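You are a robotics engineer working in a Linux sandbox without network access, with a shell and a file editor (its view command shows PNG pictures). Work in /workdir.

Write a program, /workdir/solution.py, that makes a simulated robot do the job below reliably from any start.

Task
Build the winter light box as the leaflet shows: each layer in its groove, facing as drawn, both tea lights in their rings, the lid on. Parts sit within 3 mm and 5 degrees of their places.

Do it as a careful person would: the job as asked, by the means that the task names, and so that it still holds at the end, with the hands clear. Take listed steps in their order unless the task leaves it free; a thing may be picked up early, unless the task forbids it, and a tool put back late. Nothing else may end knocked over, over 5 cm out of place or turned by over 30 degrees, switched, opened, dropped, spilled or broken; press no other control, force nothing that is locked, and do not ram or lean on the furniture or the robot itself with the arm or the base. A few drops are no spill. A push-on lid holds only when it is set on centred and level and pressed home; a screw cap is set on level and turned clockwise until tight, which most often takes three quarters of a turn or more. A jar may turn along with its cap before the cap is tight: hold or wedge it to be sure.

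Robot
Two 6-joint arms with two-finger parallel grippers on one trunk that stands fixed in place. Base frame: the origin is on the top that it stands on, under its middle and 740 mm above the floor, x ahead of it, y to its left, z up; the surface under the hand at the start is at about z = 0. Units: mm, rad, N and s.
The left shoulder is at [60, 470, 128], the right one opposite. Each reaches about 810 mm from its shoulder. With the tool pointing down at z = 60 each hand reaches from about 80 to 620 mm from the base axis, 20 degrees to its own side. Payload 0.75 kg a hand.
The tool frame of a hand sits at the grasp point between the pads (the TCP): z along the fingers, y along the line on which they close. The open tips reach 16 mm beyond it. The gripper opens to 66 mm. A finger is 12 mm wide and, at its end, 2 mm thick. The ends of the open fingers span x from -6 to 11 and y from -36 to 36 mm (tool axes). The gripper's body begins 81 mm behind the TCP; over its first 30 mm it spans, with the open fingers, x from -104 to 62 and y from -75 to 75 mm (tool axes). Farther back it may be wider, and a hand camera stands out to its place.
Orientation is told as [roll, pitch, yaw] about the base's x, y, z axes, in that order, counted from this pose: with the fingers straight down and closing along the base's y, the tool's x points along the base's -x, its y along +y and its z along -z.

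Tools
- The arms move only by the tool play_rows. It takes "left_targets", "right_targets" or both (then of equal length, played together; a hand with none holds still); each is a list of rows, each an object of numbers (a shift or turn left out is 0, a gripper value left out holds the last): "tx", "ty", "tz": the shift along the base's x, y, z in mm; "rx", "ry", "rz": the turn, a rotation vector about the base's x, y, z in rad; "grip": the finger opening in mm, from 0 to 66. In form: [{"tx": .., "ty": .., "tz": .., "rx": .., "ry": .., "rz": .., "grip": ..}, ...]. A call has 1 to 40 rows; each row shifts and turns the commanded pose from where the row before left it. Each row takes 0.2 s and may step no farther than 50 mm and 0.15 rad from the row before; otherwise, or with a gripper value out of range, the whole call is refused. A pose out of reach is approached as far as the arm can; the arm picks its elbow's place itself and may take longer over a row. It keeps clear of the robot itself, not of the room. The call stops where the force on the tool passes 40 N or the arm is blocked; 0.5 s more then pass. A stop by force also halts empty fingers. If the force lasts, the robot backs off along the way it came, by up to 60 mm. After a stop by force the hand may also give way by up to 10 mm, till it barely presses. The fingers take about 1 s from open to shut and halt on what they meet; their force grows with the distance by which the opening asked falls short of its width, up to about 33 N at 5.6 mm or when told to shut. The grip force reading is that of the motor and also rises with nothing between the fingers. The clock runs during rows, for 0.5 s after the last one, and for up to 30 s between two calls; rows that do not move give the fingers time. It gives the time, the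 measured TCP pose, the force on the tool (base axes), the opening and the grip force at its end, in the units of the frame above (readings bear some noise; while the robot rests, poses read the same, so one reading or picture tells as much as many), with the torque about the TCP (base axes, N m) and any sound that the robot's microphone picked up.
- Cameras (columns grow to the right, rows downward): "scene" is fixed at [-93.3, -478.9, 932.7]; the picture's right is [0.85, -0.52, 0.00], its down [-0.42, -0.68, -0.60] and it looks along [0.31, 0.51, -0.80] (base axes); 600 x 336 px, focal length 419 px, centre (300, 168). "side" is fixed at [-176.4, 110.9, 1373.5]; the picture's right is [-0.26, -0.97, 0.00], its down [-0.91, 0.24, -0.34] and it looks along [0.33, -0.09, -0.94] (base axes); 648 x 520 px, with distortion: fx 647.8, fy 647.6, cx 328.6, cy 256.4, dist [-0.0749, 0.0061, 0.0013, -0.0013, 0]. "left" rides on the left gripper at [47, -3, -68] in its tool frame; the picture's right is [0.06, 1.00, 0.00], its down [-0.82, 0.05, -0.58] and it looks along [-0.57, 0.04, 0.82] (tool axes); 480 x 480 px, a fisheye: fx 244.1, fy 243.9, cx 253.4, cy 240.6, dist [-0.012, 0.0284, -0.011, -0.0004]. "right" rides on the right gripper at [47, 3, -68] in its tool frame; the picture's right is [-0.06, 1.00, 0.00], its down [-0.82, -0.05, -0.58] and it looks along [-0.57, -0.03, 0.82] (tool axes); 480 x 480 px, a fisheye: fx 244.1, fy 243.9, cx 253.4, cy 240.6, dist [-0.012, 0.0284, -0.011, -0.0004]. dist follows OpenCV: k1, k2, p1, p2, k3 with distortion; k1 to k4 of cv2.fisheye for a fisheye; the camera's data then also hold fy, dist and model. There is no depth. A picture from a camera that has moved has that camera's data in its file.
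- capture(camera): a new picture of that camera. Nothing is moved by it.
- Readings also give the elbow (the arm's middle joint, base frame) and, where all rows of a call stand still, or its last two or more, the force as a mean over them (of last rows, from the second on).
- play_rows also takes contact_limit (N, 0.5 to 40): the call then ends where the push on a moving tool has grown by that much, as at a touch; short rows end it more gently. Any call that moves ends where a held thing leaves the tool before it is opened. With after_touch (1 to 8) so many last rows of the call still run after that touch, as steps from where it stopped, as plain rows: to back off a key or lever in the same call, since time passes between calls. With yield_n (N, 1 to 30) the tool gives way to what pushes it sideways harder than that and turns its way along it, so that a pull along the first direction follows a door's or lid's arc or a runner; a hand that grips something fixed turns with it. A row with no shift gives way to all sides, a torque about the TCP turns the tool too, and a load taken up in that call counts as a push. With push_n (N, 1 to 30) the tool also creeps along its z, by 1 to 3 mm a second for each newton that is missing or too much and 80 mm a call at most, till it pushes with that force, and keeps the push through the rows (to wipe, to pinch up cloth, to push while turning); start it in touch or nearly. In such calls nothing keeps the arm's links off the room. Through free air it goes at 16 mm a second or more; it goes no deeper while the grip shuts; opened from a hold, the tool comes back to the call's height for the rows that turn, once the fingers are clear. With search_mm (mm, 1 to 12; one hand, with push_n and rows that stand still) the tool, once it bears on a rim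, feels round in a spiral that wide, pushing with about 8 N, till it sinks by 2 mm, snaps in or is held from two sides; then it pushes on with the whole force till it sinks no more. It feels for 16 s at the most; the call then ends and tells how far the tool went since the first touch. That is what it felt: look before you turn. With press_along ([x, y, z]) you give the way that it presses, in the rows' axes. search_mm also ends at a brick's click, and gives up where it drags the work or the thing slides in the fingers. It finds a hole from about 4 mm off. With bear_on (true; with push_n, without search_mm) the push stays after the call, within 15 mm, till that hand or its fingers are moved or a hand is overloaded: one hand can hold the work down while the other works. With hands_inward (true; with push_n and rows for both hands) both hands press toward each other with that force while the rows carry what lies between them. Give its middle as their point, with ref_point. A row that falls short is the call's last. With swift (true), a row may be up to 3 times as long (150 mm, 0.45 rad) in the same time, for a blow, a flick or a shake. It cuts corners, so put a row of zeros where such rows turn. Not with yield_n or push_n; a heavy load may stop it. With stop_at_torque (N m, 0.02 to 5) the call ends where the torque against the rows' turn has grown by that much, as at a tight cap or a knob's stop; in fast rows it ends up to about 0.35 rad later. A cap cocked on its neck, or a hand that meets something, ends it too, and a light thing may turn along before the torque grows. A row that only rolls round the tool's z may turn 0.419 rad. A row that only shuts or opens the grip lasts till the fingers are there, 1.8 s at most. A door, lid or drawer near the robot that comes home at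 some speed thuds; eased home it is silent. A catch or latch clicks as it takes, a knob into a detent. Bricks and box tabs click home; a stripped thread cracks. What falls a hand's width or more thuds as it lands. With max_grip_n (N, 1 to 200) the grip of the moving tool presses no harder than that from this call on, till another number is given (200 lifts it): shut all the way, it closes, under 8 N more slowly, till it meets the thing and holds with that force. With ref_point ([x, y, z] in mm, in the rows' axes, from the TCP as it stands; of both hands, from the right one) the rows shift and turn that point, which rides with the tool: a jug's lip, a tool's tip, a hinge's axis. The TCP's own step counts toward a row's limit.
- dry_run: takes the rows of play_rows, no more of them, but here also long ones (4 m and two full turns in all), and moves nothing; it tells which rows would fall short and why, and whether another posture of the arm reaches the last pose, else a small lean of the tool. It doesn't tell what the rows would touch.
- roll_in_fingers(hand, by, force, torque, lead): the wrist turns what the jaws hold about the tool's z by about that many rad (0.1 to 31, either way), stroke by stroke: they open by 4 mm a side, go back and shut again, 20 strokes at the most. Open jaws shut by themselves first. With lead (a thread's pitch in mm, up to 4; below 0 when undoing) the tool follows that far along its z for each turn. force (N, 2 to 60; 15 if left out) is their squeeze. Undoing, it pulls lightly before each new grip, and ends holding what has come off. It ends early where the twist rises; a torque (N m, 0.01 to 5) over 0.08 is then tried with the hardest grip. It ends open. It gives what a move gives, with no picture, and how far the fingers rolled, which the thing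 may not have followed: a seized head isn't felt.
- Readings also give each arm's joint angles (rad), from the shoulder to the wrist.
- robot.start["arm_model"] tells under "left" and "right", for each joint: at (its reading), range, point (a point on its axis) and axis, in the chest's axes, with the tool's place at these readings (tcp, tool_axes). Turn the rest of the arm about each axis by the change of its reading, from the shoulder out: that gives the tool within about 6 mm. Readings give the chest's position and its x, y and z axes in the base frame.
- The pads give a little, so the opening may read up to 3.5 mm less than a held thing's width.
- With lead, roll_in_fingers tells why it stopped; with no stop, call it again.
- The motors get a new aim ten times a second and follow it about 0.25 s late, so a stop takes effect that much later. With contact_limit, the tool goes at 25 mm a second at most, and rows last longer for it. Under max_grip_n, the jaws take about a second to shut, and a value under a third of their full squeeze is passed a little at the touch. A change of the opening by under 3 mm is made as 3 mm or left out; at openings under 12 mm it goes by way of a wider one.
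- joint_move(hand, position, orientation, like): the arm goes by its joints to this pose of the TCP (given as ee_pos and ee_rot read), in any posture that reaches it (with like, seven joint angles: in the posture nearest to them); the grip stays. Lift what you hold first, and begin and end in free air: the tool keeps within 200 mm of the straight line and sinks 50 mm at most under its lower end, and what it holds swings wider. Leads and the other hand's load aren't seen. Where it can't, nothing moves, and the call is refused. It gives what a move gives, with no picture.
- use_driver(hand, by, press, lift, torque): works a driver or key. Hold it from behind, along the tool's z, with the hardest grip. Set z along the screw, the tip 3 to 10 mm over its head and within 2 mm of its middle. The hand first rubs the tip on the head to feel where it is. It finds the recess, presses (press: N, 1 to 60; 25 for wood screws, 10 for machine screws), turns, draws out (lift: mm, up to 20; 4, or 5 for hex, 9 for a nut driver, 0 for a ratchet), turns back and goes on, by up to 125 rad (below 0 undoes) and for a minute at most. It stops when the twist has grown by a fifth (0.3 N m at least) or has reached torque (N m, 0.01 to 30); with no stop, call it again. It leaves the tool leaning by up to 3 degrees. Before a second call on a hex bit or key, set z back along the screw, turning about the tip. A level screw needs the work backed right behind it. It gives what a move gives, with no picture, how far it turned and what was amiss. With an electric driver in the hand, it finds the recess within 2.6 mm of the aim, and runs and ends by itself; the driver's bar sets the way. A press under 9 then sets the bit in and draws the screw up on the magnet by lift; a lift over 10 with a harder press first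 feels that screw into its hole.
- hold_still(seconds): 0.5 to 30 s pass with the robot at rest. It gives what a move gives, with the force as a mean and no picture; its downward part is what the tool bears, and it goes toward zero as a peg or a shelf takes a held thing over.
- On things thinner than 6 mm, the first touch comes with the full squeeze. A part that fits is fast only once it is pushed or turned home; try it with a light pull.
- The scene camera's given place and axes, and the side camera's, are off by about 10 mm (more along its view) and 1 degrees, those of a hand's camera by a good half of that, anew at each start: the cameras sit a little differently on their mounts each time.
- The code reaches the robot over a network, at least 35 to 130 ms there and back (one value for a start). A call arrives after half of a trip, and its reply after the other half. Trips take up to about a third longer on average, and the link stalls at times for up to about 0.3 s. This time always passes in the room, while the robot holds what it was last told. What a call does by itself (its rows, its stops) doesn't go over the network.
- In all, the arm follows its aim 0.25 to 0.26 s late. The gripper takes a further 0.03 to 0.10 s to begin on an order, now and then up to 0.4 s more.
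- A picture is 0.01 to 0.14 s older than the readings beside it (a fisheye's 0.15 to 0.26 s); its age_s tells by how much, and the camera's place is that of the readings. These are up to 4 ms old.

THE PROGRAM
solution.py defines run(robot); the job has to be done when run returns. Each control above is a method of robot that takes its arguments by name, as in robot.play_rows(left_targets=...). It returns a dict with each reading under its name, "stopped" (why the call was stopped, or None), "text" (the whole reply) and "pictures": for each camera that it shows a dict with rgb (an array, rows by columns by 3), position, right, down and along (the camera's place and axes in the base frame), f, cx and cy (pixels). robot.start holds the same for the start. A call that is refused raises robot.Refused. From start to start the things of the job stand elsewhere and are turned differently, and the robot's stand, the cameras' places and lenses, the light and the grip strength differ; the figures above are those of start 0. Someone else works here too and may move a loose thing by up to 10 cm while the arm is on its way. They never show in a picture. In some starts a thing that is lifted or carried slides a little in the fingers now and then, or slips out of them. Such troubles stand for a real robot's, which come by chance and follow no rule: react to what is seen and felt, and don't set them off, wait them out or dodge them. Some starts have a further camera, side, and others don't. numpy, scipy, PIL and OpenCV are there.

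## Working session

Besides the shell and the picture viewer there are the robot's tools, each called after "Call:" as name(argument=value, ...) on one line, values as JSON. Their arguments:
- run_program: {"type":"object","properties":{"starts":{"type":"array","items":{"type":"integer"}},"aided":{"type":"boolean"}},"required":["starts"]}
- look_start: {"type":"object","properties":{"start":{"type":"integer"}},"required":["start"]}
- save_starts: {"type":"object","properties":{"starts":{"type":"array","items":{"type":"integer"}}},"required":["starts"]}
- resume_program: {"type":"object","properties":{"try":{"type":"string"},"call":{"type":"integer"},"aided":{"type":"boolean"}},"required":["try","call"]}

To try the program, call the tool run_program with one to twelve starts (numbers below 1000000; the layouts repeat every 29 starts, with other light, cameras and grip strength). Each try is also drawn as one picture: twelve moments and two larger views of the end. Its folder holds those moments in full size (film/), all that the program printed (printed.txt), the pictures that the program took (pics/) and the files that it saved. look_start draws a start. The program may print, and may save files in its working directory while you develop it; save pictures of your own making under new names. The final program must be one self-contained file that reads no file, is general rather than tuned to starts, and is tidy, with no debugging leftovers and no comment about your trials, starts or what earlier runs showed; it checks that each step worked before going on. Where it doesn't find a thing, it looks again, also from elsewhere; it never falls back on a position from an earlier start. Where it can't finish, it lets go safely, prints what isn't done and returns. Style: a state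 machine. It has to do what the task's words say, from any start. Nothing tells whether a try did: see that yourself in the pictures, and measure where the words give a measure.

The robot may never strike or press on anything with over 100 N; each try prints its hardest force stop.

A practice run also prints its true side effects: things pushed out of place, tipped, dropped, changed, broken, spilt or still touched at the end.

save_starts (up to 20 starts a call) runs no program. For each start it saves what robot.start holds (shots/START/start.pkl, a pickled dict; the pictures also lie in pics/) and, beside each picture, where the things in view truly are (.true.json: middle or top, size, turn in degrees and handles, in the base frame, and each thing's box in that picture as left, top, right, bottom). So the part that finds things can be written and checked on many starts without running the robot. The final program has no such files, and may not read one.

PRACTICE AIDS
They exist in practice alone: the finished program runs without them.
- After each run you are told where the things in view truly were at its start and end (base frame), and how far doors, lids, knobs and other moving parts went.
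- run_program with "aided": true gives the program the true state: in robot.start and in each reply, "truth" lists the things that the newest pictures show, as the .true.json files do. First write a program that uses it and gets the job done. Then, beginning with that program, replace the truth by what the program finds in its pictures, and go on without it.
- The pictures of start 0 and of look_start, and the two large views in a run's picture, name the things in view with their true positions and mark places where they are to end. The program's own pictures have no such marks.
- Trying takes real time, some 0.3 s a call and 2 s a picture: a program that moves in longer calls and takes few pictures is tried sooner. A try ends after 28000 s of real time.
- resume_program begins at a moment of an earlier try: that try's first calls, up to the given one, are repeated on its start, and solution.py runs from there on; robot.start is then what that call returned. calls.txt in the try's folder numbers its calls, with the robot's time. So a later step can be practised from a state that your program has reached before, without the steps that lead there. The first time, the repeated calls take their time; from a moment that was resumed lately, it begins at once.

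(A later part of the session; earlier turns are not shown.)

```bash
cd /workdir && cat src/30_fit.py src/40_shapes.py src/50_arm.py
```

```text
# ---------------------------------------------------------------------------
# Fitting wire models to pictures
# ---------------------------------------------------------------------------
class Shape:
    """Points along a thing's edges, boxes that stand for its bulk, and patches of known colour."""

    def __init__(self):
        self.points, self.tangents = np.zeros((0, 3)), np.zeros((0, 3))
        self.faces = np.zeros((0, 2, 3))
        self.boxes = np.zeros((0, 2, 3))
        self.rounds, self.patches = [], []

    def add(self, points, tangents, faces=0.0):
        self.points = np.vstack([self.points, points])
        self.tangents = np.vstack([self.tangents, np.broadcast_to(tangents, (len(points), 3))])
        self.faces = np.vstack([self.faces, np.broadcast_to(faces, (len(points), 2, 3))])

    def line(self, a, b, step, faces=0.0):
        """A straight edge; faces are the normals of the two faces at it, each times its width."""
        a, b = np.array(a, float), np.array(b, float)
        count = max(1, round(math.dist(a, b) / step))
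        self.add(a + np.outer((np.arange(count) + 0.5) / count, b - a), unit(b - a), faces)

    def path(self, corners, step):
        for a, b in zip(corners, corners[1:]):
            self.line(a, b, step)

    def circle(self, centre, radius, count):
        a = np.arange(count) * 2 * np.pi / count
        self.add(centre + radius * np.c_[np.cos(a), np.sin(a), 0 * a], np.c_[-np.sin(a), np.cos(a), 0 * a])

    def box(self, a, b):
        self.boxes = np.vstack([self.boxes, [[np.minimum(a, b), np.maximum(a, b)]]])

    def block(self, a, b, step):
        """A box with its twelve edges."""
        self.box(a, b)
        middle, half = np.add(a, b) / 2, np.diag(np.abs(np.subtract(b, a)) / 2)
        for along, u, v in (np.roll(half, k, 0) for k in range(3)):
            for i, j in ((1, 1), (1, -1), (-1, 1), (-1, -1)):
                faces = 2 * np.array([i * unit(u) * v.sum(), j * unit(v) * u.sum()])
                self.line(middle + i * u + j * v - along, middle + i * u + j * v + along, step, faces)

    def turned(self, profile, count):
        """A convex body about the z axis, from (radius, height) pairs; only its outline shows."""
        a = np.arange(72) * 2 * np.pi / 72
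        self.rounds.append((np.vstack([np.c_[r * np.cos(a), r * np.sin(a), z + 0 * a] for r, z in profile]), count))

    def patch(self, points, colour, weight):
        """Points that have this colour or, with a negative weight, that do not."""
        self.patches.append((np.array(points, float), colour, weight))

    def edges_from(self, eye):
        """The edge points, and their directions, that can be told apart from this place."""
        back = eye - self.points
        widths = np.einsum("nij,nj->ni", self.faces, back) / (back * back).sum(1, keepdims=True)
        keep = (widths.min(1) <= 0) & (widths.max(1) >= 0) | (widths.min(1) > 0.012)
        points, tangents = [self.points[keep]], [self.tangents[keep]]
        for vertices, count in self.rounds:
            rays = unit(vertices - eye)
            ahead = unit(rays.mean(0))
            right = unit(np.cross(ahead, (0.36, 0.48, 0.8)))
            flat = rays @ np.c_[right, np.cross(ahead, right)] / np.maximum(rays @ ahead, 0.02)[:, None]
            ring = vertices[cv2.convexHull((1000 * flat).astype(np.float32), returnPoints=False).ravel()]
            sides = np.roll(ring, -1, 0) - ring
            lengths = np.linalg.norm(sides, axis=1)
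            ends = np.cumsum(lengths)
            at = (np.arange(count) + 0.5) / count * ends[-1]
            side = np.searchsorted(ends, at)
            tangents.append(unit(sides)[side])
            points.append(ring[side] + tangents[-1] * (at - ends[side] + lengths[side])[:, None])
        return np.vstack(points), np.vstack(tangents)

    def hides(self, eye, points, margin):
        """Which of the points lie behind this shape (all in its own axes)."""
        if not len(self.boxes):
            return np.zeros(len(points), bool)
        ray = points - eye
        ray = 1 / np.where(np.abs(ray) < 1e-9, 1e-9, ray)
        low = (self.boxes[:, 0] - margin - eye) * ray[:, None]
        high = (self.boxes[:, 1] + margin - eye) * ray[:, None]
        enter, leave = np.minimum(low, high).max(2), np.maximum(low, high).min(2)
        return ((enter < leave) & (enter < 1) & (leave > 0)).any(1)


class Node:
    """A pose to be estimated, of a thing (with a shape) or of a camera (with a picture).

    It is given relative to its parent node, or to the base frame if it has none."""

    def __init__(self, T, cov=None, shape=None, picture=None, parent=None):
        self.T, self.cov, self.shape, self.picture, self.parent = T, cov, shape, picture, parent

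    @property
    def world(self):
        return self.T if self.parent is None else self.parent.world @ self.T

    def chain(self):
        return [self] + (self.parent.chain() if self.parent else [])


def point_slopes(node, world_points):
    """How points that ride on a node move with that node's delta, in base axes."""
    T = node.world
    R, arm = T[:3, :3], world_points - T[:3, 3]
    return np.concatenate([np.broadcast_to(R, (len(arm), 3, 3)),
                           np.cross(R.T[None], arm[:, None]).transpose(0, 2, 1)], 2)


def in_view(camera, thing, points, others):
    """Which points of a thing (in its own axes) the camera can see, and their pixels."""
    eye = camera.world[:3, 3]
    uv = camera.picture.project(apply(inverse(camera.world) @ thing.world, points))
    keep = camera.picture.sees(uv)
    for other in [thing] + [o for o in others if o is not thing]:
        if keep.any():
            into = inverse(other.world)
            keep[keep] = ~other.shape.hides(apply(into, eye), apply(into @ thing.world, points[keep]), -0.15)
    return keep, uv


class Sighting:
    """The edge points of one thing that one camera should see."""

    def __init__(self, camera, thing, others=()):
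        self.camera, self.thing = camera, thing
        eye = apply(inverse(thing.world), camera.world[:3, 3])
        points, tangents = thing.shape.edges_from(eye)
        keep, uv = in_view(camera, thing, points, others)
        keep = np.flatnonzero(keep & (np.linalg.norm(np.cross(tangents, unit(points - eye)), axis=1) > 0.15))
        keep = keep[np.unique(uv[keep] // 3 @ (1, 1000), return_index=True)[1]]
        self.points, self.tangents = points[keep], tangents[keep]
        self.hit = np.zeros(len(keep), bool)

    def linearise(self, free):
        """Pixels, edge normals and the pixels' slopes for the deltas of the free nodes."""
        view = inverse(self.camera.world)
        world = apply(self.thing.world, self.points)
        uv, slope = self.camera.picture.project_slope(apply(view, world))
        slope = slope @ view[:3, :3]
        along = unit(np.einsum("nij,nj->ni", slope, self.tangents @ self.thing.world[:3, :3].T))
        J = np.zeros((len(uv), 2, 6 * len(free)))
        for i, node in enumerate(free):
            sign = (node in self.thing.chain()) - (node in self.camera.chain())
            if sign:
                J[:, :, 6 * i:6 * i + 6] = sign * slope @ point_slopes(node, world)
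        return uv, along[:, ::-1] * [-1, 1], J


def sweep(camera, shape, places, others, count):
    """Roughest fit: the few flat poses (x, y, yaw, z) at which the shape's colours match best."""
    picture, view = camera.picture, inverse(camera.world)
    for other in others:
        into = inverse(other.world)
        places = places[~other.shape.hides(apply(into, camera.world[:3, 3]), apply(into, places[:, [0, 1, 3]] + 15 * Z), 0)]
    x, y, yaw, z = places.T
    cos, sin, score = np.cos(yaw), np.sin(yaw), np.zeros(len(places))
    for points, colour, weight in shape.patches:
        match = (likeness(picture.tints, colour) - 0.3) * picture.usable * weight / len(points)
        for a, b, c in points:
            score += picture.lookup(match, picture.project(apply(view, np.c_[x + a * cos - b * sin, y + a * sin + b * cos, z + c])))
    for _ in range(count if len(places) else 0):
        best = score.argmax()
        if score[best] < 0.1:
            break
        yield flat_pose(*places[best])
        score[np.hypot(x - x[best], y - y[best]) < 30] = 0


def grid(*axes):
    return np.stack(np.meshgrid(*axes), -1).reshape(-1, len(axes)).astype(float)


WIDE_SEARCH, FINE_SEARCH = ((6, 1200), (3, 600), (1.5, 400)), ((3, 300), (1.5, 200))


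def search(node, sightings, rounds=WIDE_SEARCH):
    """Coarse fit: tries poses of one node from its prior and moves it to the best one."""
    sightings = [s for s in sightings if len(s.points)]
    if not sightings:
        return
    rng = np.random.default_rng(0)
    root = np.linalg.cholesky(node.cov + 1e-12 * np.eye(6))
    parts = []
    for s in sightings:
        uv, normal, J = s.linearise([node])
        pick = rng.permutation(len(uv))[:max(40, 500 * len(uv) // sum(len(k.points) for k in sightings))]
        bins = np.rint(np.arctan2(normal[:, 1], normal[:, 0]) / np.pi * Picture.BINS).astype(int) % Picture.BINS
        parts.append((s.camera.picture, uv[pick], bins[pick], J[pick] @ root))
    seeds, width = np.zeros((1, 6)), 1.1
    for blur, count in rounds:
        for _ in range(3):
            tries = np.vstack([seeds, seeds[rng.integers(len(seeds), size=count)] + width * rng.normal(size=(count, 6))])
            score, total = 0.0, 0
            for picture, uv, bins, J in parts:
                at = uv + (tries @ J.reshape(-1, 6).T).reshape(len(tries), -1, 2)
                u = np.clip(at[..., 0] + 0.5, 0, picture.width - 1).astype(int)
                v = np.clip(at[..., 1] + 0.5, 0, picture.height - 1).astype(int)
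                score, total = score + picture.edge_maps(blur)[v, u, bins].sum(1), total + len(uv)
            score = score / total - 0.0015 * (tries ** 2).sum(1)
            seeds, width = tries[np.argsort(-score)[:25]], width * 0.68
    node.T = nudged(node.T, root @ seeds[0])


def refine(free, sightings, priors=None, widths=(3.0, 2.0, 1.3, 0.9, 0.7, 0.7)):
    """Fine fit: pulls the models' edges onto the pictures' edges.

    Moves the free nodes and returns their covariance. Each sighting's `hit` then tells which of
    its points lie on an edge."""
    priors = priors or [n.T for n in free]
    stiffness = block_diag(*[np.linalg.inv(n.cov + 1e-12 * np.eye(6)) for n in free])
    information = stiffness
    sightings = [s for s in sightings if len(s.points)]
    for width in widths:
        rows, found, worth = [], [], []
        for s in sightings:
            uv, normal, J = s.linearise(free)
            steps, strength, colour = s.camera.picture.profiles(uv, normal, math.ceil(2.5 * width + 1))
            before, here, after = strength[:, :-2], strength[:, 1:-1], strength[:, 2:]
            contrast = here / (colour[:, 1:-1].mean(2) + 25)
            peak = (here > before) & (here >= after) & (before > 0) & (after > 0)
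            found.append(steps[1:-1] + 0.25 * (before - after) / np.minimum(before - 2 * here + after, -1e-6))
            worth.append(peak * contrast ** 2 / (contrast ** 2 + 0.07 ** 2))
            rows.append(np.einsum("ni,nij->nj", normal, J))
        if not rows:
            break
        A, found, worth = np.vstack(rows), np.vstack(found), np.vstack(worth)
        away = np.concatenate([offset(p, n.T) for p, n in zip(priors, free)])
        delta = np.zeros(len(away))
        for _ in range(5):
            gap = np.where(worth > 0, found - (A @ delta)[:, None], 0)
            share = worth * np.exp(-0.5 * (gap / width) ** 2)
            share /= share.sum(1, keepdims=True) + 0.15
            weight = share.sum(1) / (2.0 * width) ** 2
            pull = (share * gap).sum(1) / (2.0 * width) ** 2
            information = stiffness + (A.T * weight) @ A
            delta += np.linalg.solve(information, A.T @ pull - stiffness @ (away + delta))
        for i, node in enumerate(free):
            node.T = nudged(node.T, delta[6 * i:6 * i + 6])
        first = 0
        for s in sightings:
            part = slice(first, first + len(s.points))
            s.hit = (worth[part] * (np.abs(gap[part]) < 0.9)).max(1) > 0.3
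            first = part.stop
    return np.linalg.inv(information)


def support(sightings, things):
    """The share of these things' edge points that were found in the pictures."""
    hits = [s.hit for s in sightings if s.thing in things]
    return sum(h.sum() for h in hits) / max(sum(map(len, hits)), 25)
# ---------------------------------------------------------------------------
# Shapes of the kit's parts and of the robot
# ---------------------------------------------------------------------------
def kit_shape():
    s = Shape()
    s.path([(x, y, BOARD_TOP) for x, y in ((-107, -330), (-107, 330), (192.5, 330), (192.5, -330), (-107, -330))], 12)
    for x, y in STANDS:
        for k in (1, -1):
            s.block((x + 2.05 * k, y - 44.9, 0), (x + 9.85 * k, y + 44.9, 21.75), 9)
    s.patch([(x + k, y + u, 22) for x, y in STANDS for k in (-6, 6) for u in (-30, 0, 30)], "wood", 0.5)
    s.patch([(x, y + u, z) for x, y in STANDS for u in (-50, 0, 50) for z in (30, 92)], "board", -0.5)
    s.patch([(x, y, 6) for x in (-90, 115, 170) for y in (-305, -100, -50, 0, 50, 100, 305)], "board", 0.5)
    s.patches += CASE.patches
    above = s.points[:, 2] >= BOARD_TOP
    s.points, s.tangents, s.faces = s.points[above], s.tangents[above], s.faces[above]
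    return s


def case_shape():
    s = Shape()
    s.box((-80, -70, BOARD_TOP), (80, 70, CASE_FLOOR))
    s.line((-80, -58, CASE_FLOOR), (-80, 58, CASE_FLOOR), 6)
    s.line((80, -70, CASE_FLOOR), (80, 70, CASE_FLOOR), 6)
    flanks = [-80] + [x + k * GROOVE_WIDTH / 2 for x in sorted(GROOVES) for k in (-1, 1)] + [16]
    for k in (1, -1):
        outside, bottom, face = 70 * k, 64 * k, 58.5 * k
        s.box((-80, face, CASE_FLOOR), (16, outside, CASE_TOP - 4))
        s.box((-80, bottom, CASE_FLOOR), (16, outside, CASE_TOP))
        s.line((18, outside, CASE_FLOOR), (80, outside, CASE_FLOOR), 5)
        s.line((-80, outside, CASE_TOP), (16, outside, CASE_TOP), 4)
        for x in (-80, 16):
            s.line((x, outside, CASE_FLOOR), (x, outside, CASE_TOP), 6)
            s.line((x, face, CASE_FLOOR), (x, face, CASE_TOP - 4), 6)
            s.line((x, outside, CASE_TOP), (x, bottom, CASE_TOP), 3)
        for a, b in zip(flanks[::2], flanks[1::2]):
            s.path([(a + 2, bottom, CASE_TOP), (a + 2, face, CASE_TOP),
                    (b - 2, face, CASE_TOP), (b - 2, bottom, CASE_TOP)], 2.7)
        for x in flanks[1:-1]:
            s.line((x, face, CASE_FLOOR + 5), (x, face, CASE_TOP - 5), 12)
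        for x in GROOVES:
            s.line((x - 2.5, bottom, CASE_TOP), (x + 2.5, bottom, CASE_TOP), 2.5)
    for x, y in RINGS:
        for radius in (19.9, 23.4):
            s.circle(np.array([x, y, RING_TOP]), radius, 24)
    s.patch(np.vstack([grid((-70, -30, 10), (-64, 64), (30, 65, 100)), grid((26, 72), (-62, 0, 62), [14])]), "wood", 1.0)
    s.patch(np.vstack([grid((-70, -20, 30, 70), (-86, 86), [6]), grid((-96, 96), (-60, 0, 60), [6])]), "wood", -0.5)
    return s


def layer_shape():
    s = Shape()
    s.block((-1.45, -62.85, -45.85), (1.45, 62.85, 45.85), 2.5)
    return s


def light_shape():
    s = Shape()
    s.turned([(18.75, 0), (18.75, 17.7)], 70)
    s.circle(17.7 * Z, 18.75, 50)
    s.turned([(2.6, 17.7), (4.45, 24.2), (1, 37)], 24)
    s.box((-17, -8, 0), (17, 8, 17.5))
    s.box((-8, -17, 0), (8, 17, 17.5))
    s.box((-2, -2, 17), (2, 2, 31))
    around = np.array([apply(flat_pose(0, 0, k * math.pi / 5), X) for k in range(10)])
    s.patch(13 * around + 18 * Z, "white", 1.0)
    s.patch(27 * around + 10 * Z, "white", -1.0)
    s.patch([22 * Z], "wood", 0.5)
    return s


def lid_shape():
    s = Shape()
    s.block((-51.8, -73.7, 0), (51.8, 73.7, 12.75), 3)
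    s.turned([(6.9, 18.2), (10.6, 20.7), (10.6, 32.8), (7.4, 34.8), (0.1, 36)], 40)
    s.box((-7, -7, 12), (7, 7, 34))
    s.patch(grid((-44, 44), (-66, -22, 22, 66), [13]), "scarlet", 1.0)
    s.patch(np.vstack([grid((-63, 63), (-60, 0, 60), [8]), grid((-40, 40), (-85, 85), [8])]), "scarlet", -0.5)
    return s


def boxes_shape(*boxes):
    s = Shape()
    for a, b in boxes:
        s.box(a, b)
    return s


def finger_points(opening, *edges):
    """Edges of one finger, measured from its pad, as pairs of end points on both fingers."""
    return [(np.array(edges) + Y * opening / 2) * (1, k, 1) for k in (1, -1)]


def finger_shape(opening):
    """The finger edges that the hand's own camera sees."""
    s = Shape()
    for edges in finger_points(opening, ((6, 0.02, 17.79), (-1, -0.07, 17.63)), ((-2.94, 0.15, 15), (-27.39, 7.03, -52)),
                               ((8.12, 2.59, 16), (16.45, 21.1, -26)), ((-1.49, 2.68, -8), (-16.76, 6.93, -50))):
        for (a, b), step in zip(edges, (1.2, 3, 2.3, 4.5)):
            s.line(a, b, step)
    return s


def finger_hulls(opening):
    """Points on the back and the sides of each finger, which tapers from its root to its tip."""
    tip, root = np.array([[-2, 0, 17.7], [7.8, 2, 17.7]]), np.array([[-36, 9.5, -78], [26, 42, -78]])
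    points = []
    for share in np.linspace(0, 1, 13):
        low, high = tip + share * (root - tip)
        across, through = (np.linspace(low[i], high[i], 2 + int((high[i] - low[i]) / 10)) for i in (0, 1))
        points += [grid(across, high[1:2], high[2:]), grid(across[[0, -1]], through[:-1], high[2:])]
    return finger_points(opening, *np.vstack(points))


def hand_shape():
    """The hand behind its fingers: rail, camera, housing and wrist."""
    s = Shape()
    s.block((-30, -77, -108), (28, 77, -78), 12)
    s.block((28, -11, -94), (66, 11, -62), 12)
    s.block((-108, -32, -150), (-30, 32, -100), 14)
    s.block((-33, -33, -230), (33, 33, -108), 22)
    for x in (-15, 0, 14):
        s.line((x, -77, -78), (x, 77, -78), 12)
    return s


CASE, LAYER, LIGHT, LID, HAND = case_shape(), layer_shape(), light_shape(), lid_shape(), hand_shape()
KIT = kit_shape()
LEAFLET = boxes_shape(((0, -245, 0), (80, 245, 295)))
LEAFLET_POSE = pose((207, 0, 0), turn(Y * math.radians(25)))
TRUNK = boxes_shape(((-120, -45, 0), (40, 45, 900)), *[((60 - r, y - r, 0), (60 + r, y + r, top))
                                                       for y in (470, -470) for r, top in ((90, 25), (55, 190))])
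LINK = boxes_shape(((-42, -42, -40), (42, 42, 340)))
# ---------------------------------------------------------------------------
# Moving an arm
# ---------------------------------------------------------------------------
JOINT_READING_NOISE = 0.0006
SAG = np.array([0.0, 0.0028, 0.0028, 0.004, 0.004, 0.0])
FRICTION = np.array([0.004, 0.002, 0.003, 0.002, 0.002, 0.002])
FRICTION_UNDER_LOAD = np.array([0.0, 0.0012, 0.001, 0.0, 0.0, 0.0])
BRISK, CALM, GENTLE = 34.0, 14.0, 4.0
WIDE_OPEN, EMPTY = 66.0, 0.7


class Calibration:
    """Learns from pictures how far the true tool lies from the one that is read.

    A Gaussian process: offsets of the joints and of the shoulder, give under the arm's weight,
    and a rest that varies smoothly with the posture."""
    JOINTS = np.array([0.015, 0.02, 0.02, 0.04, 0.04, 0.04])
    BASE = np.array([8.0, 8.0, 3.0, 0.005, 0.005, 0.02])
    REST = spread(1.3, 0.2)

    def __init__(self):
        self.samples = []
        self.last_miss = np.zeros(6)

    def features(self, posture):
        slopes, back = posture.slopes(), posture.tool[:3, :3].T
        lever = np.cross(np.eye(3), posture.tool[:3, 3] - 250 * X).T
        base = np.block([[back, back @ lever], [np.zeros((3, 3)), back]])
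        return np.hstack([slopes * self.JOINTS, slopes * posture.weight_torques() * 0.002, base * self.BASE])

    def nearness(self, q, width=0.55):
        return np.exp(-0.5 * (((self.q - q) / width) ** 2).sum(-1))

    def reading_noise(self, posture):
        slopes = posture.slopes() * JOINT_READING_NOISE
        return slopes @ slopes.T + spread(0.2, 0.03)

    def learn(self, posture, T, cov):
        error = offset(posture.tool, T)
        self.samples = [s for s in self.samples if np.abs(s[0] - posture.q).max() > 0.04][-59:]
        self.samples.append((posture.q, error, self.features(posture), cov + self.reading_noise(posture)))
        self.q, errors, features, noise = map(np.array, zip(*self.samples))
        self.F = np.vstack(features)
        self.K = np.linalg.inv(self.F @ self.F.T + np.kron(self.nearness(self.q[:, None]), self.REST) + block_diag(*noise))
        self.weights = self.K @ errors.ravel()
        self.last_miss = np.zeros(6)
        self.last_miss = error - self.error(posture)

    def error(self, posture):
        if not self.samples:
            return np.zeros(6)
        return (self.features(posture) @ (self.F.T @ self.weights)
                + self.REST @ (self.nearness(posture.q) @ self.weights.reshape(-1, 6))
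                + self.last_miss * self.nearness(posture.q, 0.25)[-1])

    def doubt(self, posture):
        F = self.features(posture)
        cov = F @ F.T + self.REST
        if self.samples:
            shared = F @ self.F.T + np.kron(self.nearness(posture.q), self.REST)
            cov = cov - shared @ self.K @ shared.T
        return 1.5 * cov + self.reading_noise(posture) + spread(0.8, 0.15)


class Arm:
    """One arm with its hand and camera. Poses given to it are true poses, not readings."""

    def __init__(self, robot, name):
        self.robot, self.name, self.side = robot, name, 1 if name == "left" else -1
        self.calibration = Calibration()
        self.hand = Node(np.eye(4), shape=HAND)
        self.partner = self.held = None
        self.read(robot.start)
        self.aim, self.slack = self.posture.q, np.zeros(6)
        self.lens = Picture(robot.start["pictures"][name])
        self.mount = self.stated_mount = inverse(self.hand.T) @ self.lens.stated

    def read(self, reply):
        self.posture = Posture(self.side, np.array(reply[self.name + "_joint angles"])[JOINT_READINGS])
        self.opening = reply[self.name + "_opening"]
        self.hand.T = self.tool_at(self.posture)

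    def tool_at(self, posture):
        return nudged(posture.tool, self.calibration.error(posture))

    def joints_for(self, T, margin=0.0):
        """The joint readings at which the tool is truly at T, or None."""
        error = self.calibration.error(self.posture)
        for passes in (2, 1, 0):
            q = joints_for(self.side, T @ inverse(nudged(np.eye(4), error)), 0.0 if passes else margin)
            if q is None or not passes:
                return q
            error = self.calibration.error(Posture(self.side, q))

    def play(self, rows, **options):
        for first in range(0, len(rows), 40):
            reply = self.robot.play_rows(**{self.name + "_targets": rows[first:first + 40]}, **options)
            self.read(reply)
            self.partner.read(reply)
            if reply["stopped"]:
                self.aim, self.slack = self.posture.q, np.zeros(6)
                raise Setback(f"the {self.name} arm stopped: {reply['stopped']}")

    def command_for(self, q, slack):
        """The command that holds the joints at q against their weight, and their friction."""
        load = Posture(self.side, q).weight_torques()
        friction = FRICTION + FRICTION_UNDER_LOAD * np.abs(load)
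        return Posture(self.side, q - SAG * load + friction * slack).tool, friction

    def follow(self, path, pace, **options):
        """Moves along a list of joint angles, easing in and out, at most `pace` mm a row.

        The slack tells where each joint stands in the band that its friction leaves it."""
        path = np.vstack([self.posture.q, path])
        tools = [Posture(self.side, q).tool for q in path]
        way = np.cumsum([0.0] + [effort(a, b) + 1e-6 for a, b in zip(tools, tools[1:])])
        time = np.linspace(0, 1, math.ceil(1.5 * way[-1] / pace) + 2)[1:]
        lag = self.aim - path[0]
        lag -= np.clip(lag, -1.5 * JOINT_READING_NOISE, 1.5 * JOINT_READING_NOISE)
        slack = np.clip(self.slack + lag / self.command_for(path[0], 0)[1], -1, 1)
        rows, last, command = [], path[0], self.command_for(path[0], slack)[0]
        for at in way[-1] * time * time * (3 - 2 * time):
            q = np.array([np.interp(at, way, joint) for joint in path.T])
            slack, last = np.clip(slack + (q - last) / 0.0004, -1, 1), q
            before, command = command, self.command_for(q, slack)[0]
            step = np.r_[command[:3, 3] - before[:3, 3], turn_vector(command[:3, :3] @ before[:3, :3].T)]
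            parts = math.ceil(effort(before, command) / 36 + 1e-6)
            rows += [dict(zip(("tx", "ty", "tz", "rx", "ry", "rz"), (step / parts).tolist()))] * parts
        self.aim, self.slack = last, slack
        self.play(rows + [{}], **options)
        if effort(self.posture.tool, tools[-1]) > 25:
            raise Setback(f"the {self.name} arm fell short")

    def swing(self, q):
        self.follow(np.linspace(self.posture.q, q, 16)[1:], BRISK)

    def line_to(self, T):
        """The joint angles along the straight line to T, or None if the arm cannot follow it."""
        count = math.ceil(effort(self.hand.T, T) / 12 + 1e-6)
        delta = offset(self.hand.T, T)
        path = [self.joints_for(nudged(self.hand.T, delta * (i + 1) / count)) for i in range(count)]
        if any(q is None for q in path) or np.abs(np.diff([self.posture.q] + path, axis=0)).max() > 0.5:
            return None
        return path

    def glide(self, T, pace=CALM, **options):
        """Moves the tool to T in a straight line."""
        path = self.line_to(T)
        if path is None:
            raise Setback(f"the {self.name} arm cannot reach there")
        self.follow(path, pace, **options)

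    def settle(self, T, within):
        """Glides to T, and again while the readings show that the tool is not there."""
        for _ in range(4):
            self.glide(T, CALM if effort(self.hand.T, T) > 20 else GENTLE)
            if math.dist(self.hand.T[:3, 3], T[:3, 3]) < within:
                break

    def rise(self, height, pace=CALM):
        """Goes straight up by this much, or as far as the arm can."""
        for step in np.arange(height, 1, -10):
            path = self.line_to(raised(self.hand.T, step))
            if path:
                self.follow(path, pace)
                break

    def grip(self, opening):
        if abs(opening - self.opening) > 1:
            self.play([{"grip": float(opening)}, {}, {}])

    def capture(self):
        return Picture(self.robot.capture(camera=self.name)["pictures"][self.name])

    def find_mount(self):
        """Finds where the camera really sits from how it sees the fingers, half and wide open."""
        mount = Node(self.stated_mount, spread(5, 0.6))
        views = []
        for opening in (24.0, WIDE_OPEN):
            self.grip(opening)
            views.append((Node(np.eye(4), picture=self.capture(), parent=mount),
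                          Node(np.eye(4), shape=finger_shape(self.opening))))
        search(mount, [Sighting(*view) for view in views])
        sightings = [Sighting(*view) for view in views]
        refine([mount], sightings, [self.stated_mount])
        if support(sightings, [fingers for _, fingers in views]) < 0.6:
            raise Setback(f"the {self.name} camera does not show its fingers")
        self.mount = mount.T

    def eye(self):
        """Takes a picture, with the fingers masked out, as a node that rides on the hand."""
        picture = self.capture()
        mask = np.zeros_like(picture.usable)
        for hull in finger_hulls(self.opening):
            uv = picture.project(apply(inverse(self.mount), hull))
            cv2.fillConvexPoly(mask, cv2.convexHull(np.rint(uv).astype(np.int32)), 1)
        picture.usable[cv2.dilate(mask, np.ones((5, 5), np.uint8)) > 0] = 0
        self.hand.cov = self.calibration.doubt(self.posture)
        if self.opening > WIDE_OPEN - 5:
            self.lens = picture
        return Node(self.mount, picture=picture, parent=self.hand)

    def limbs(self, posture):
        """The hand, the upper arm and the forearm in this posture."""
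        joints, across = posture.joints, posture.axes[1]
        return [Node(self.tool_at(posture), shape=HAND)] + [
            Node(pose(a, np.c_[np.cross(across, unit(b - a)), across, unit(b - a)]), shape=LINK)
            for a, b in ((joints[1], joints[2]), (joints[2], joints[4]))]

    def bulk(self, posture):
        """The limbs and a box around the fingers."""
        fingers = np.vstack(finger_hulls(self.opening))
        return self.limbs(posture) + [Node(self.tool_at(posture), shape=boxes_shape((fingers.min(0), fingers.max(0))))]
```

```bash
cd /workdir && cat src/60_parts.py src/70_scene.py
```

```text
# ---------------------------------------------------------------------------
# The parts: how each kind is held and how it goes into its place
# ---------------------------------------------------------------------------
PINCH = np.array([2.5, 0.0, 12.0])
TABLE_X, TABLE_Y = (0, 560), (-600, 600)


def grasp_at(point, yaw, tilt):
    """The tool's pose, in a part's frame, that has the point between the ends of the pads."""
    axes = tool_axes(yaw, tilt)
    return pose(point - axes @ PINCH, axes)


class Stage:
    """A pose relative to the seat, and by how much the part may lie beside it (x, y) or above it (z).

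    In a guided stage the seat leads the part, so only the hand is watched."""

    def __init__(self, T, within, guided=False):
        self.T, self.within, self.guided = T, np.array(within, float), guided
        self.snag = 7.0 if guided else max(3.3, within[2] + 1)

    def allows(self, miss):
        return bool(np.all(miss < self.within) and np.all(-miss < self.within * (1, 1, 2)))


class Way:
    """The way to a seat: over it, near it, lined up just short of touching, then in by stages."""

    def __init__(self, over, near, lined_up, *stages):
        self.over, self.near, self.lined_up, self.stages = over, near, lined_up, stages


class Part(Node):
    """A thing to be put into the case. `T` is None while its place is not known."""

    def __init__(self, name, shape, seat):
        super().__init__(None, shape=shape)
        self.name, self.seat = name, pose(seat)

    def miss(self, target):
        """How far the marked points are from where they lie at the target pose, in its axes."""
        return apply(inverse(target) @ self.world, self.marks) - self.marks

    def fills(self, opening):
        """Whether shut fingers that read this opening hold the part."""
        return self.widths[0] < opening < self.widths[1]

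    def come_to_rest(self):
        """Takes the pose that a holder gives it, and returns whether it is in one."""
        return False

    def squared(self):
        """Its pose in the hand once the pads have centred it and squared it up."""
        axis = self.T[:3, self.main_axis]
        R = turn(np.cross(axis, unit(axis * self.free_ways)))
        return pose((R @ (self.T[:3, 3] - PINCH) + PINCH) * (1, 0, 1), R @ self.T[:3, :3])

    def doubt_in_hand(self):
        tool = inverse(self.T)
        return about(apply(tool, PINCH), tool[:3, :3], self.play_in_hand)


class RoundPart(Part):
    """A part that stands on any flat spot and is taken from above by something round."""
    main_axis, free_ways, room = 2, (1, 0, 1), 7.0
    play_in_hand = spread((2.5, 0.5, 2.5), (2, 3, 2))
    stopovers = [pose(place) for place in grid((-45, 135), range(-160, 161, 80), [BOARD_TOP])]

    def places(self, scene, eye):
        """Where it may be, judging by the colours in a picture."""
        places = grid(np.arange(*TABLE_X, self.search_step), np.arange(*TABLE_Y, self.search_step),
                      np.radians(self.search_turns), [BOARD_TOP / 2])
        return sweep(eye, self.shape, places, scene.blockers(eye.parent) + [scene.leaflet], 4)

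    def has_colour(self, scene):
        return scene.colour_of(self, self.shape.patches[0][0], [self.colour, "board", "wood"]) == self.colour

    def way_down(self):
        return Way(pose(self.lift * Z), pose(20 * Z), Stage(pose(8 * Z), (4, 4, 4)), Stage(pose(), (4, 4, 2)))


class Light(RoundPart):
    colour, marks = "white", np.zeros((1, 3))
    search_step, search_turns = 4, [0]
    widths, open_width, release_width = (32.0, 40.0), 54.0, 47.0
    hover, lift, turns = 45.0, 45.0, range(-180, 180, 15)
    doubt = spread((4, 4, 3), (7, 7, 0.01))

    def __init__(self, name, ring):
        super().__init__(name, LIGHT, (*ring, SEAT_LEVEL))

    def grasps(self, side):
        return [(grasp_at(13.5 * Z, yaw, tilt), 0.06 * abs(tilt))
                for yaw in range(-180, 180, 15) for tilt in (-12, 0, 12, 22, 32)]

    def way_in(self, side):
        return Way(pose(105 * Z), pose(24 * Z), Stage(pose(7.5 * Z), (0.7, 0.7, 1.8)), Stage(pose(0.3 * Z), (2, 2, 1.6)))

    def sits_at(self, seat):
        error = inverse(seat) @ self.world
        return np.hypot(*error[:2, 3]) < 2.2 and abs(error[2, 3]) < 1.8 and tilt_of(error) < math.radians(4)


class Lid(RoundPart):
    colour, marks = "scarlet", grid((-50, 50), (-72, 72), [0])
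    search_step, search_turns = 8, range(0, 180, 15)
    widths, open_width, release_width = (15.0, 24.0), 46.0, 40.0
    hover, lift, turns = 42.0, 40.0, (0, 180)
    doubt = spread((4, 4, 3), (3, 3, 5))

    def __init__(self):
        super().__init__("lid", LID, LID_SEAT)

    def grasps(self, side):
        return [(grasp_at(25.5 * Z, yaw, tilt), 0.06 * abs(tilt - 10))
                for yaw in range(-180, 180, 15) for tilt in (0, 10, 20, 30, 40)]

    def way_in(self, side):
        """One corner of the rim goes over the case first and is drawn against it; then the lid levels out."""
        def at(out, depth, slant):
            corner = np.array([48.8, 70.8, 0])
            axes = turn(np.radians([-2.8, 4.1, 0]) * slant)
            return pose(corner + (out, out, CASE_TOP - LID_SEAT[2] - depth) - axes @ corner, axes)

        return Way(at(1.5, -32, 1), at(1.5, -16, 1), Stage(at(1.7, -3.5, 1), (1.5, 1.5, 2.5)),
                   Stage(at(1.7, 5, 1), (2.5, 2.5, 1.8)), Stage(at(-1.3, 5, 1), (1.4, 1.4, 2)),
                   Stage(at(-1.3, 6, 0), (2, 2, 2.5)), Stage(pose(-0.5 * Z), (2, 2, 2)))

    def sits_at(self, seat):
        return min(np.abs(self.miss(seat @ flat_pose(0, 0, yaw))).max() for yaw in (0, math.pi)) < 2.2


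class Layer(Part):
    main_axis, free_ways, room = 0, (0, 1, 0), 1.0
    play_in_hand = spread((2.5, 0.3, 2.5), (0.5, 3, 0.5))
    stopovers = []
    marks = np.array([[0.0, 63.0, -46.0], [0.0, -63.0, -46.0], [0.0, 0.0, 20.0]])
    widths, open_width, release_width = (EMPTY, 5.0), 32.0, 8.0
    hover, lift, turns = 36.0, 112.0, (0,)
    doubt = about(-40 * Z, np.eye(3), spread((0.6, 2.5, 1.0), (0.7, 2, 0.6)))

    def __init__(self, colour, groove):
        super().__init__(colour + " layer", LAYER, (groove, 0, SEAT_LEVEL + 46))
        self.colour = colour

    def places(self, scene, eye):
        return [scene.kit.T @ pose((x, y, BOARD_TOP + 46)) for x, y in STANDS]

    def has_colour(self, scene):
        return scene.colour_of(self, grid([0], range(-58, 59, 4), [46]), LAYER_ORDER + ["board"]) == self.colour

    def grasps(self, side):
        return [(grasp_at(np.array([0, out * side, 41]), -90 * side, tilt), 0.1 * abs(tilt - 28) + 0.12 * out)
                for tilt in (10, 20, 28, 36, 44) for out in (14, 22, 30)]

    def way_in(self, side):
        """The near corner goes first and finds its groove, then the far one; then the layer levels out."""
        def at(out, depth, slant):
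            corner = np.array([0, 63 * side, -46])
            place = corner + (0, (out - 63) * side, CASE_TOP - SEAT_LEVEL - depth)
            axes = turn(X * math.radians(-slant * side))
            return pose(place - axes @ corner, axes)

        return Way(at(62, -26, 4), at(62, -13, 4), Stage(at(62, -3.5, 4), (1.3, 1.5, 2.2)),
                   Stage(at(63.2, 5.5, 4), (1.4, 1.3, 2.2)), Stage(at(63.6, 15, 3), (2, 2.2, 2.5)),
                   Stage(at(63, 30, 0), (1.6, 2, 3)), Stage(at(63, 62, 0), (2, 2, 3), guided=True),
                   Stage(at(63, 90, 0), (2.5, 2.5, 2), guided=True))

    def way_down(self):
        """Back into a stand."""
        return Way(pose(self.lift * Z), pose(32 * Z), Stage(pose(20 * Z), (0.7, 3, 2)), Stage(pose(Z), (2, 4, 2.5)))

    def sits_at(self, seat):
        """The grooves leave it no way to lie lower than its seat, and little to lie to one side."""
        miss = self.miss(seat)
        return np.abs(miss[:, 0]).max() < 2.5 and np.abs(miss[:, 1]).max() < 5 and miss[:, 2].max() < 2.5

    def come_to_rest(self):
        """A stand holds the layer upright; returns whether it is in one."""
        for x, y in STANDS:
            upright = pose((x, self.T[1, 3], BOARD_TOP + 46))
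            if abs(self.T[1, 3] - y) < 30 and np.abs(offset(upright, self.T) / (6, 1, 4, 0.1, 0.15, 0.1)).max() < 1:
                self.T = upright
                return True
        return False
# ---------------------------------------------------------------------------
# What stands where
# ---------------------------------------------------------------------------
CERTAIN, SURE, LIKELY = 0.68, 0.56, 0.4


class Scene:
    """The poses of the kit, the case, the parts and the hands, kept up to date from pictures."""
    CASE_DOUBT = spread((1.5, 1.5, 0.1), (0.12, 0.12, 0.8))
    TURNS = np.radians(np.arange(-30, 31, 6))

    def __init__(self, arms):
        self.arms = arms
        self.kit = Node(None, shape=KIT)
        self.case = Node(np.eye(4), self.CASE_DOUBT, CASE, parent=self.kit)
        self.leaflet = Node(LEAFLET_POSE, shape=LEAFLET, parent=self.kit)
        self.trunk = Node(np.eye(4), shape=TRUNK)
        self.lights = [Light("left tea light", RINGS[0]), Light("right tea light", RINGS[1])]
        self.layers = [Layer(colour, x) for colour, x in zip(LAYER_ORDER, GROOVES)]
        self.lid = Lid()
        self.parts = self.lights + self.layers + [self.lid]
        self.eyes, self.seen = [], []

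    def things(self):
        return [] if self.kit.T is None else [self.kit, self.case] + [p for p in self.parts if p.T is not None]

    def blockers(self, hand):
        """All that may stand in the view of this hand's camera."""
        return self.things() + [n for arm in self.arms if arm.hand is not hand for n in arm.limbs(arm.posture)]

    def sightings(self, eyes, things):
        blockers = [self.blockers(eye.parent) for eye in eyes]
        return [Sighting(eye, thing, others) for eye, others in zip(eyes, blockers) for thing in things]

    def fit(self, node, doubt, eyes, things):
        """Fits one pose, the others held fixed, and returns how well the pictures bear it out."""
        node.cov, prior = doubt, [node.T]
        search(node, self.sightings(eyes, things))
        refine([node], self.sightings(eyes, things), prior, (2.5, 1.5, 1.0))
        sightings = self.sightings(eyes, things)
        refine([node], sightings, prior, (1.0, 0.7))
        return support(sightings, things)

    def locate_kit(self):
        """Finds the kit afresh in a picture of each hand. The hands' places then tell where it stands."""
        self.eyes = eyes = [arm.eye() for arm in self.arms]
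        places = grid(np.arange(90, 451, 10), np.arange(-250, 251, 10), self.TURNS, [0])
        read, in_kit = [arm.posture.tool for arm in self.arms], []
        for eye, hand in zip(eyes, read):
            eye.parent.T = hand
            for self.kit.T in list(sweep(eye, KIT, places, [], 3)):
                eye.parent.T = hand
                if self.fit(eye.parent, spread(12, 2.5), [eye], [self.kit, self.case]) >= SURE:
                    in_kit.append(inverse(self.kit.T) @ eye.parent.T)
                    break
        self.kit.T = None
        if len(in_kit) < 2:
            raise Setback("the kit is not found")
        (a, b), (c, d) = ([complex(*T[:2, 3]) for T in hands] for hands in (read, in_kit))
        yaw = np.angle((a - b) / (c - d))
        origin = (a + b - np.exp(1j * yaw) * (c + d)) / 2
        self.kit.T = flat_pose(origin.real, origin.imag, yaw)
        for arm, T in zip(self.arms, in_kit):
            arm.calibration, arm.hand.T = Calibration(), self.kit.T @ T
            arm.calibration.learn(arm.posture, arm.hand.T, spread(1, 0.2))

    def locate_case(self):
        """Finds the case in the last pictures after it has been moved; returns whether it was found."""
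        before = self.case.T
        places = grid(np.arange(-130, 131, 6), np.arange(-130, 131, 6), self.TURNS, [0])
        places[:, :3] += (*self.case.world[:2, 3], yaw_of(self.case.world))
        for T in [T for eye in self.eyes for T in sweep(eye, CASE, places, [], 2)]:
            self.case.T = inverse(self.kit.T) @ T
            if self.fit(self.case, 16 * self.CASE_DOUBT, self.eyes, [self.case]) >= SURE:
                return True
        self.case.T = before
        return False

    def gone(self, things, sightings, points):
        """Whether so many points of these things should show, and too few of them do."""
        return sum(len(s.hit) for s in sightings if s.thing in things) >= points and support(sightings, things) < LIKELY

    def look(self, arms, part=None, doubt=None):
        """Takes a picture with each of these arms and fits their hands, the case and the part.

        Returns the share of the part's edges that were seen where they now are thought to be."""
        self.eyes = eyes = [arm.eye() for arm in arms]
        steady = [t for t in self.things() if t is not part and self.kit in t.chain()]
        self.case.T = flat_pose(*self.case.T[:2, 3], yaw_of(self.case.T))
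        priors = {node: node.T for node in [arm.hand for arm in arms] + [self.case]}

        def polish(things, widths):
            self.case.cov, self.seen = self.CASE_DOUBT, self.sightings(eyes, things)
            return refine(list(priors), self.seen, list(priors.values()), widths)

        for eye in eyes:
            search(eye.parent, self.sightings([eye], steady))
        search(self.case, self.sightings(eyes, [t for t in steady if self.case in t.chain()]), FINE_SEARCH)
        polish(steady, (2.5, 1.5, 1.0))
        if self.gone([self.case], self.seen, 80) and self.locate_case():
            priors[self.case] = self.case.T
        if part:
            priors[part], fits = part.T, []
            for wider in (1, 12):
                part.T = priors[part]
                fits.append((self.fit(part, wider * doubt, eyes, [part]) - 0.1 * len(fits), part.T, part.cov))
                if fits[-1][0] >= SURE:
                    break
            _, part.T, part.cov = max(fits, key=lambda fit: fit[0])
        cov = polish(steady + [part] * bool(part), (1.3, 1.0, 0.7, 0.7))
        for i, (arm, eye) in enumerate(zip(arms, eyes)):
            if self.gone(steady, [s for s in self.seen if s.camera is eye], 80):
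                for node, T in priors.items():
                    node.T = T
                raise Setback(f"the {arm.name} camera does not show the kit where it should be")
            arm.calibration.learn(arm.posture, arm.hand.T, cov[6 * i:6 * i + 6, 6 * i:6 * i + 6])
        return support(self.seen, [part])

    def look_at(self, arms, part):
        """Looks at a loose part; returns whether it is still about where it was."""
        if part.come_to_rest():
            self.look(arms)
        else:
            self.look(arms, part, part.doubt)
        return support(self.seen, [part]) >= LIKELY

    def colour_of(self, part, points, colours):
        """Which of the colours these points of a part have in the last pictures."""
        tints = []
        for eye in self.eyes:
            keep, uv = in_view(eye, part, points, self.blockers(eye.parent))
            tints.extend(eye.picture.lookup(eye.picture.tints, uv[keep]))
        return max(colours, key=lambda c: likeness(np.array(tints), c).mean()) if len(tints) >= 5 else None

    def find(self, part):
        """Looks for a loose part in the last pictures; returns whether it was found."""
        part.T, part.parent = None, self.kit
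        taken = [p.world[:3, 3] for p in self.parts if p.T is not None and type(p) is type(part)]
        for T in [T for eye in self.eyes for T in part.places(self, eye)] + [self.case.world @ part.seat]:
            part.T = inverse(self.kit.T) @ T
            if (all(math.dist(T[:3, 3], p) > 20 for p in taken)
                    and self.fit(part, part.doubt, self.eyes, [part]) >= CERTAIN and part.has_colour(self)
                    and all(math.dist(part.world[:3, 3], p) > 30 for p in taken)):
                part.come_to_rest()
                return True
        part.T = None
        return False

    def find_loose_parts(self):
        """Looks for the parts whose place is not known, or which the last pictures show to be gone."""
        for part in self.parts:
            if part.T is None or part.parent is self.kit and self.gone([part], self.seen, 60):
                self.find(part)

    def pair_lights(self):
        """Gives the left ring to the loose light that stands farther left."""
        left, right = self.lights
        if all(light.T is not None and light.parent is self.kit for light in self.lights) and left.T[1, 3] < right.T[1, 3]:
            left.T, right.T = right.T, left.T

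    def seated(self, part):
        """Whether the part is in its seat; from then on it goes with the case."""
        if part.T is not None and part.parent is self.kit and part.sits_at(self.case.world @ part.seat):
            part.T, part.parent = part.seat, self.case
        return part.parent is self.case
```

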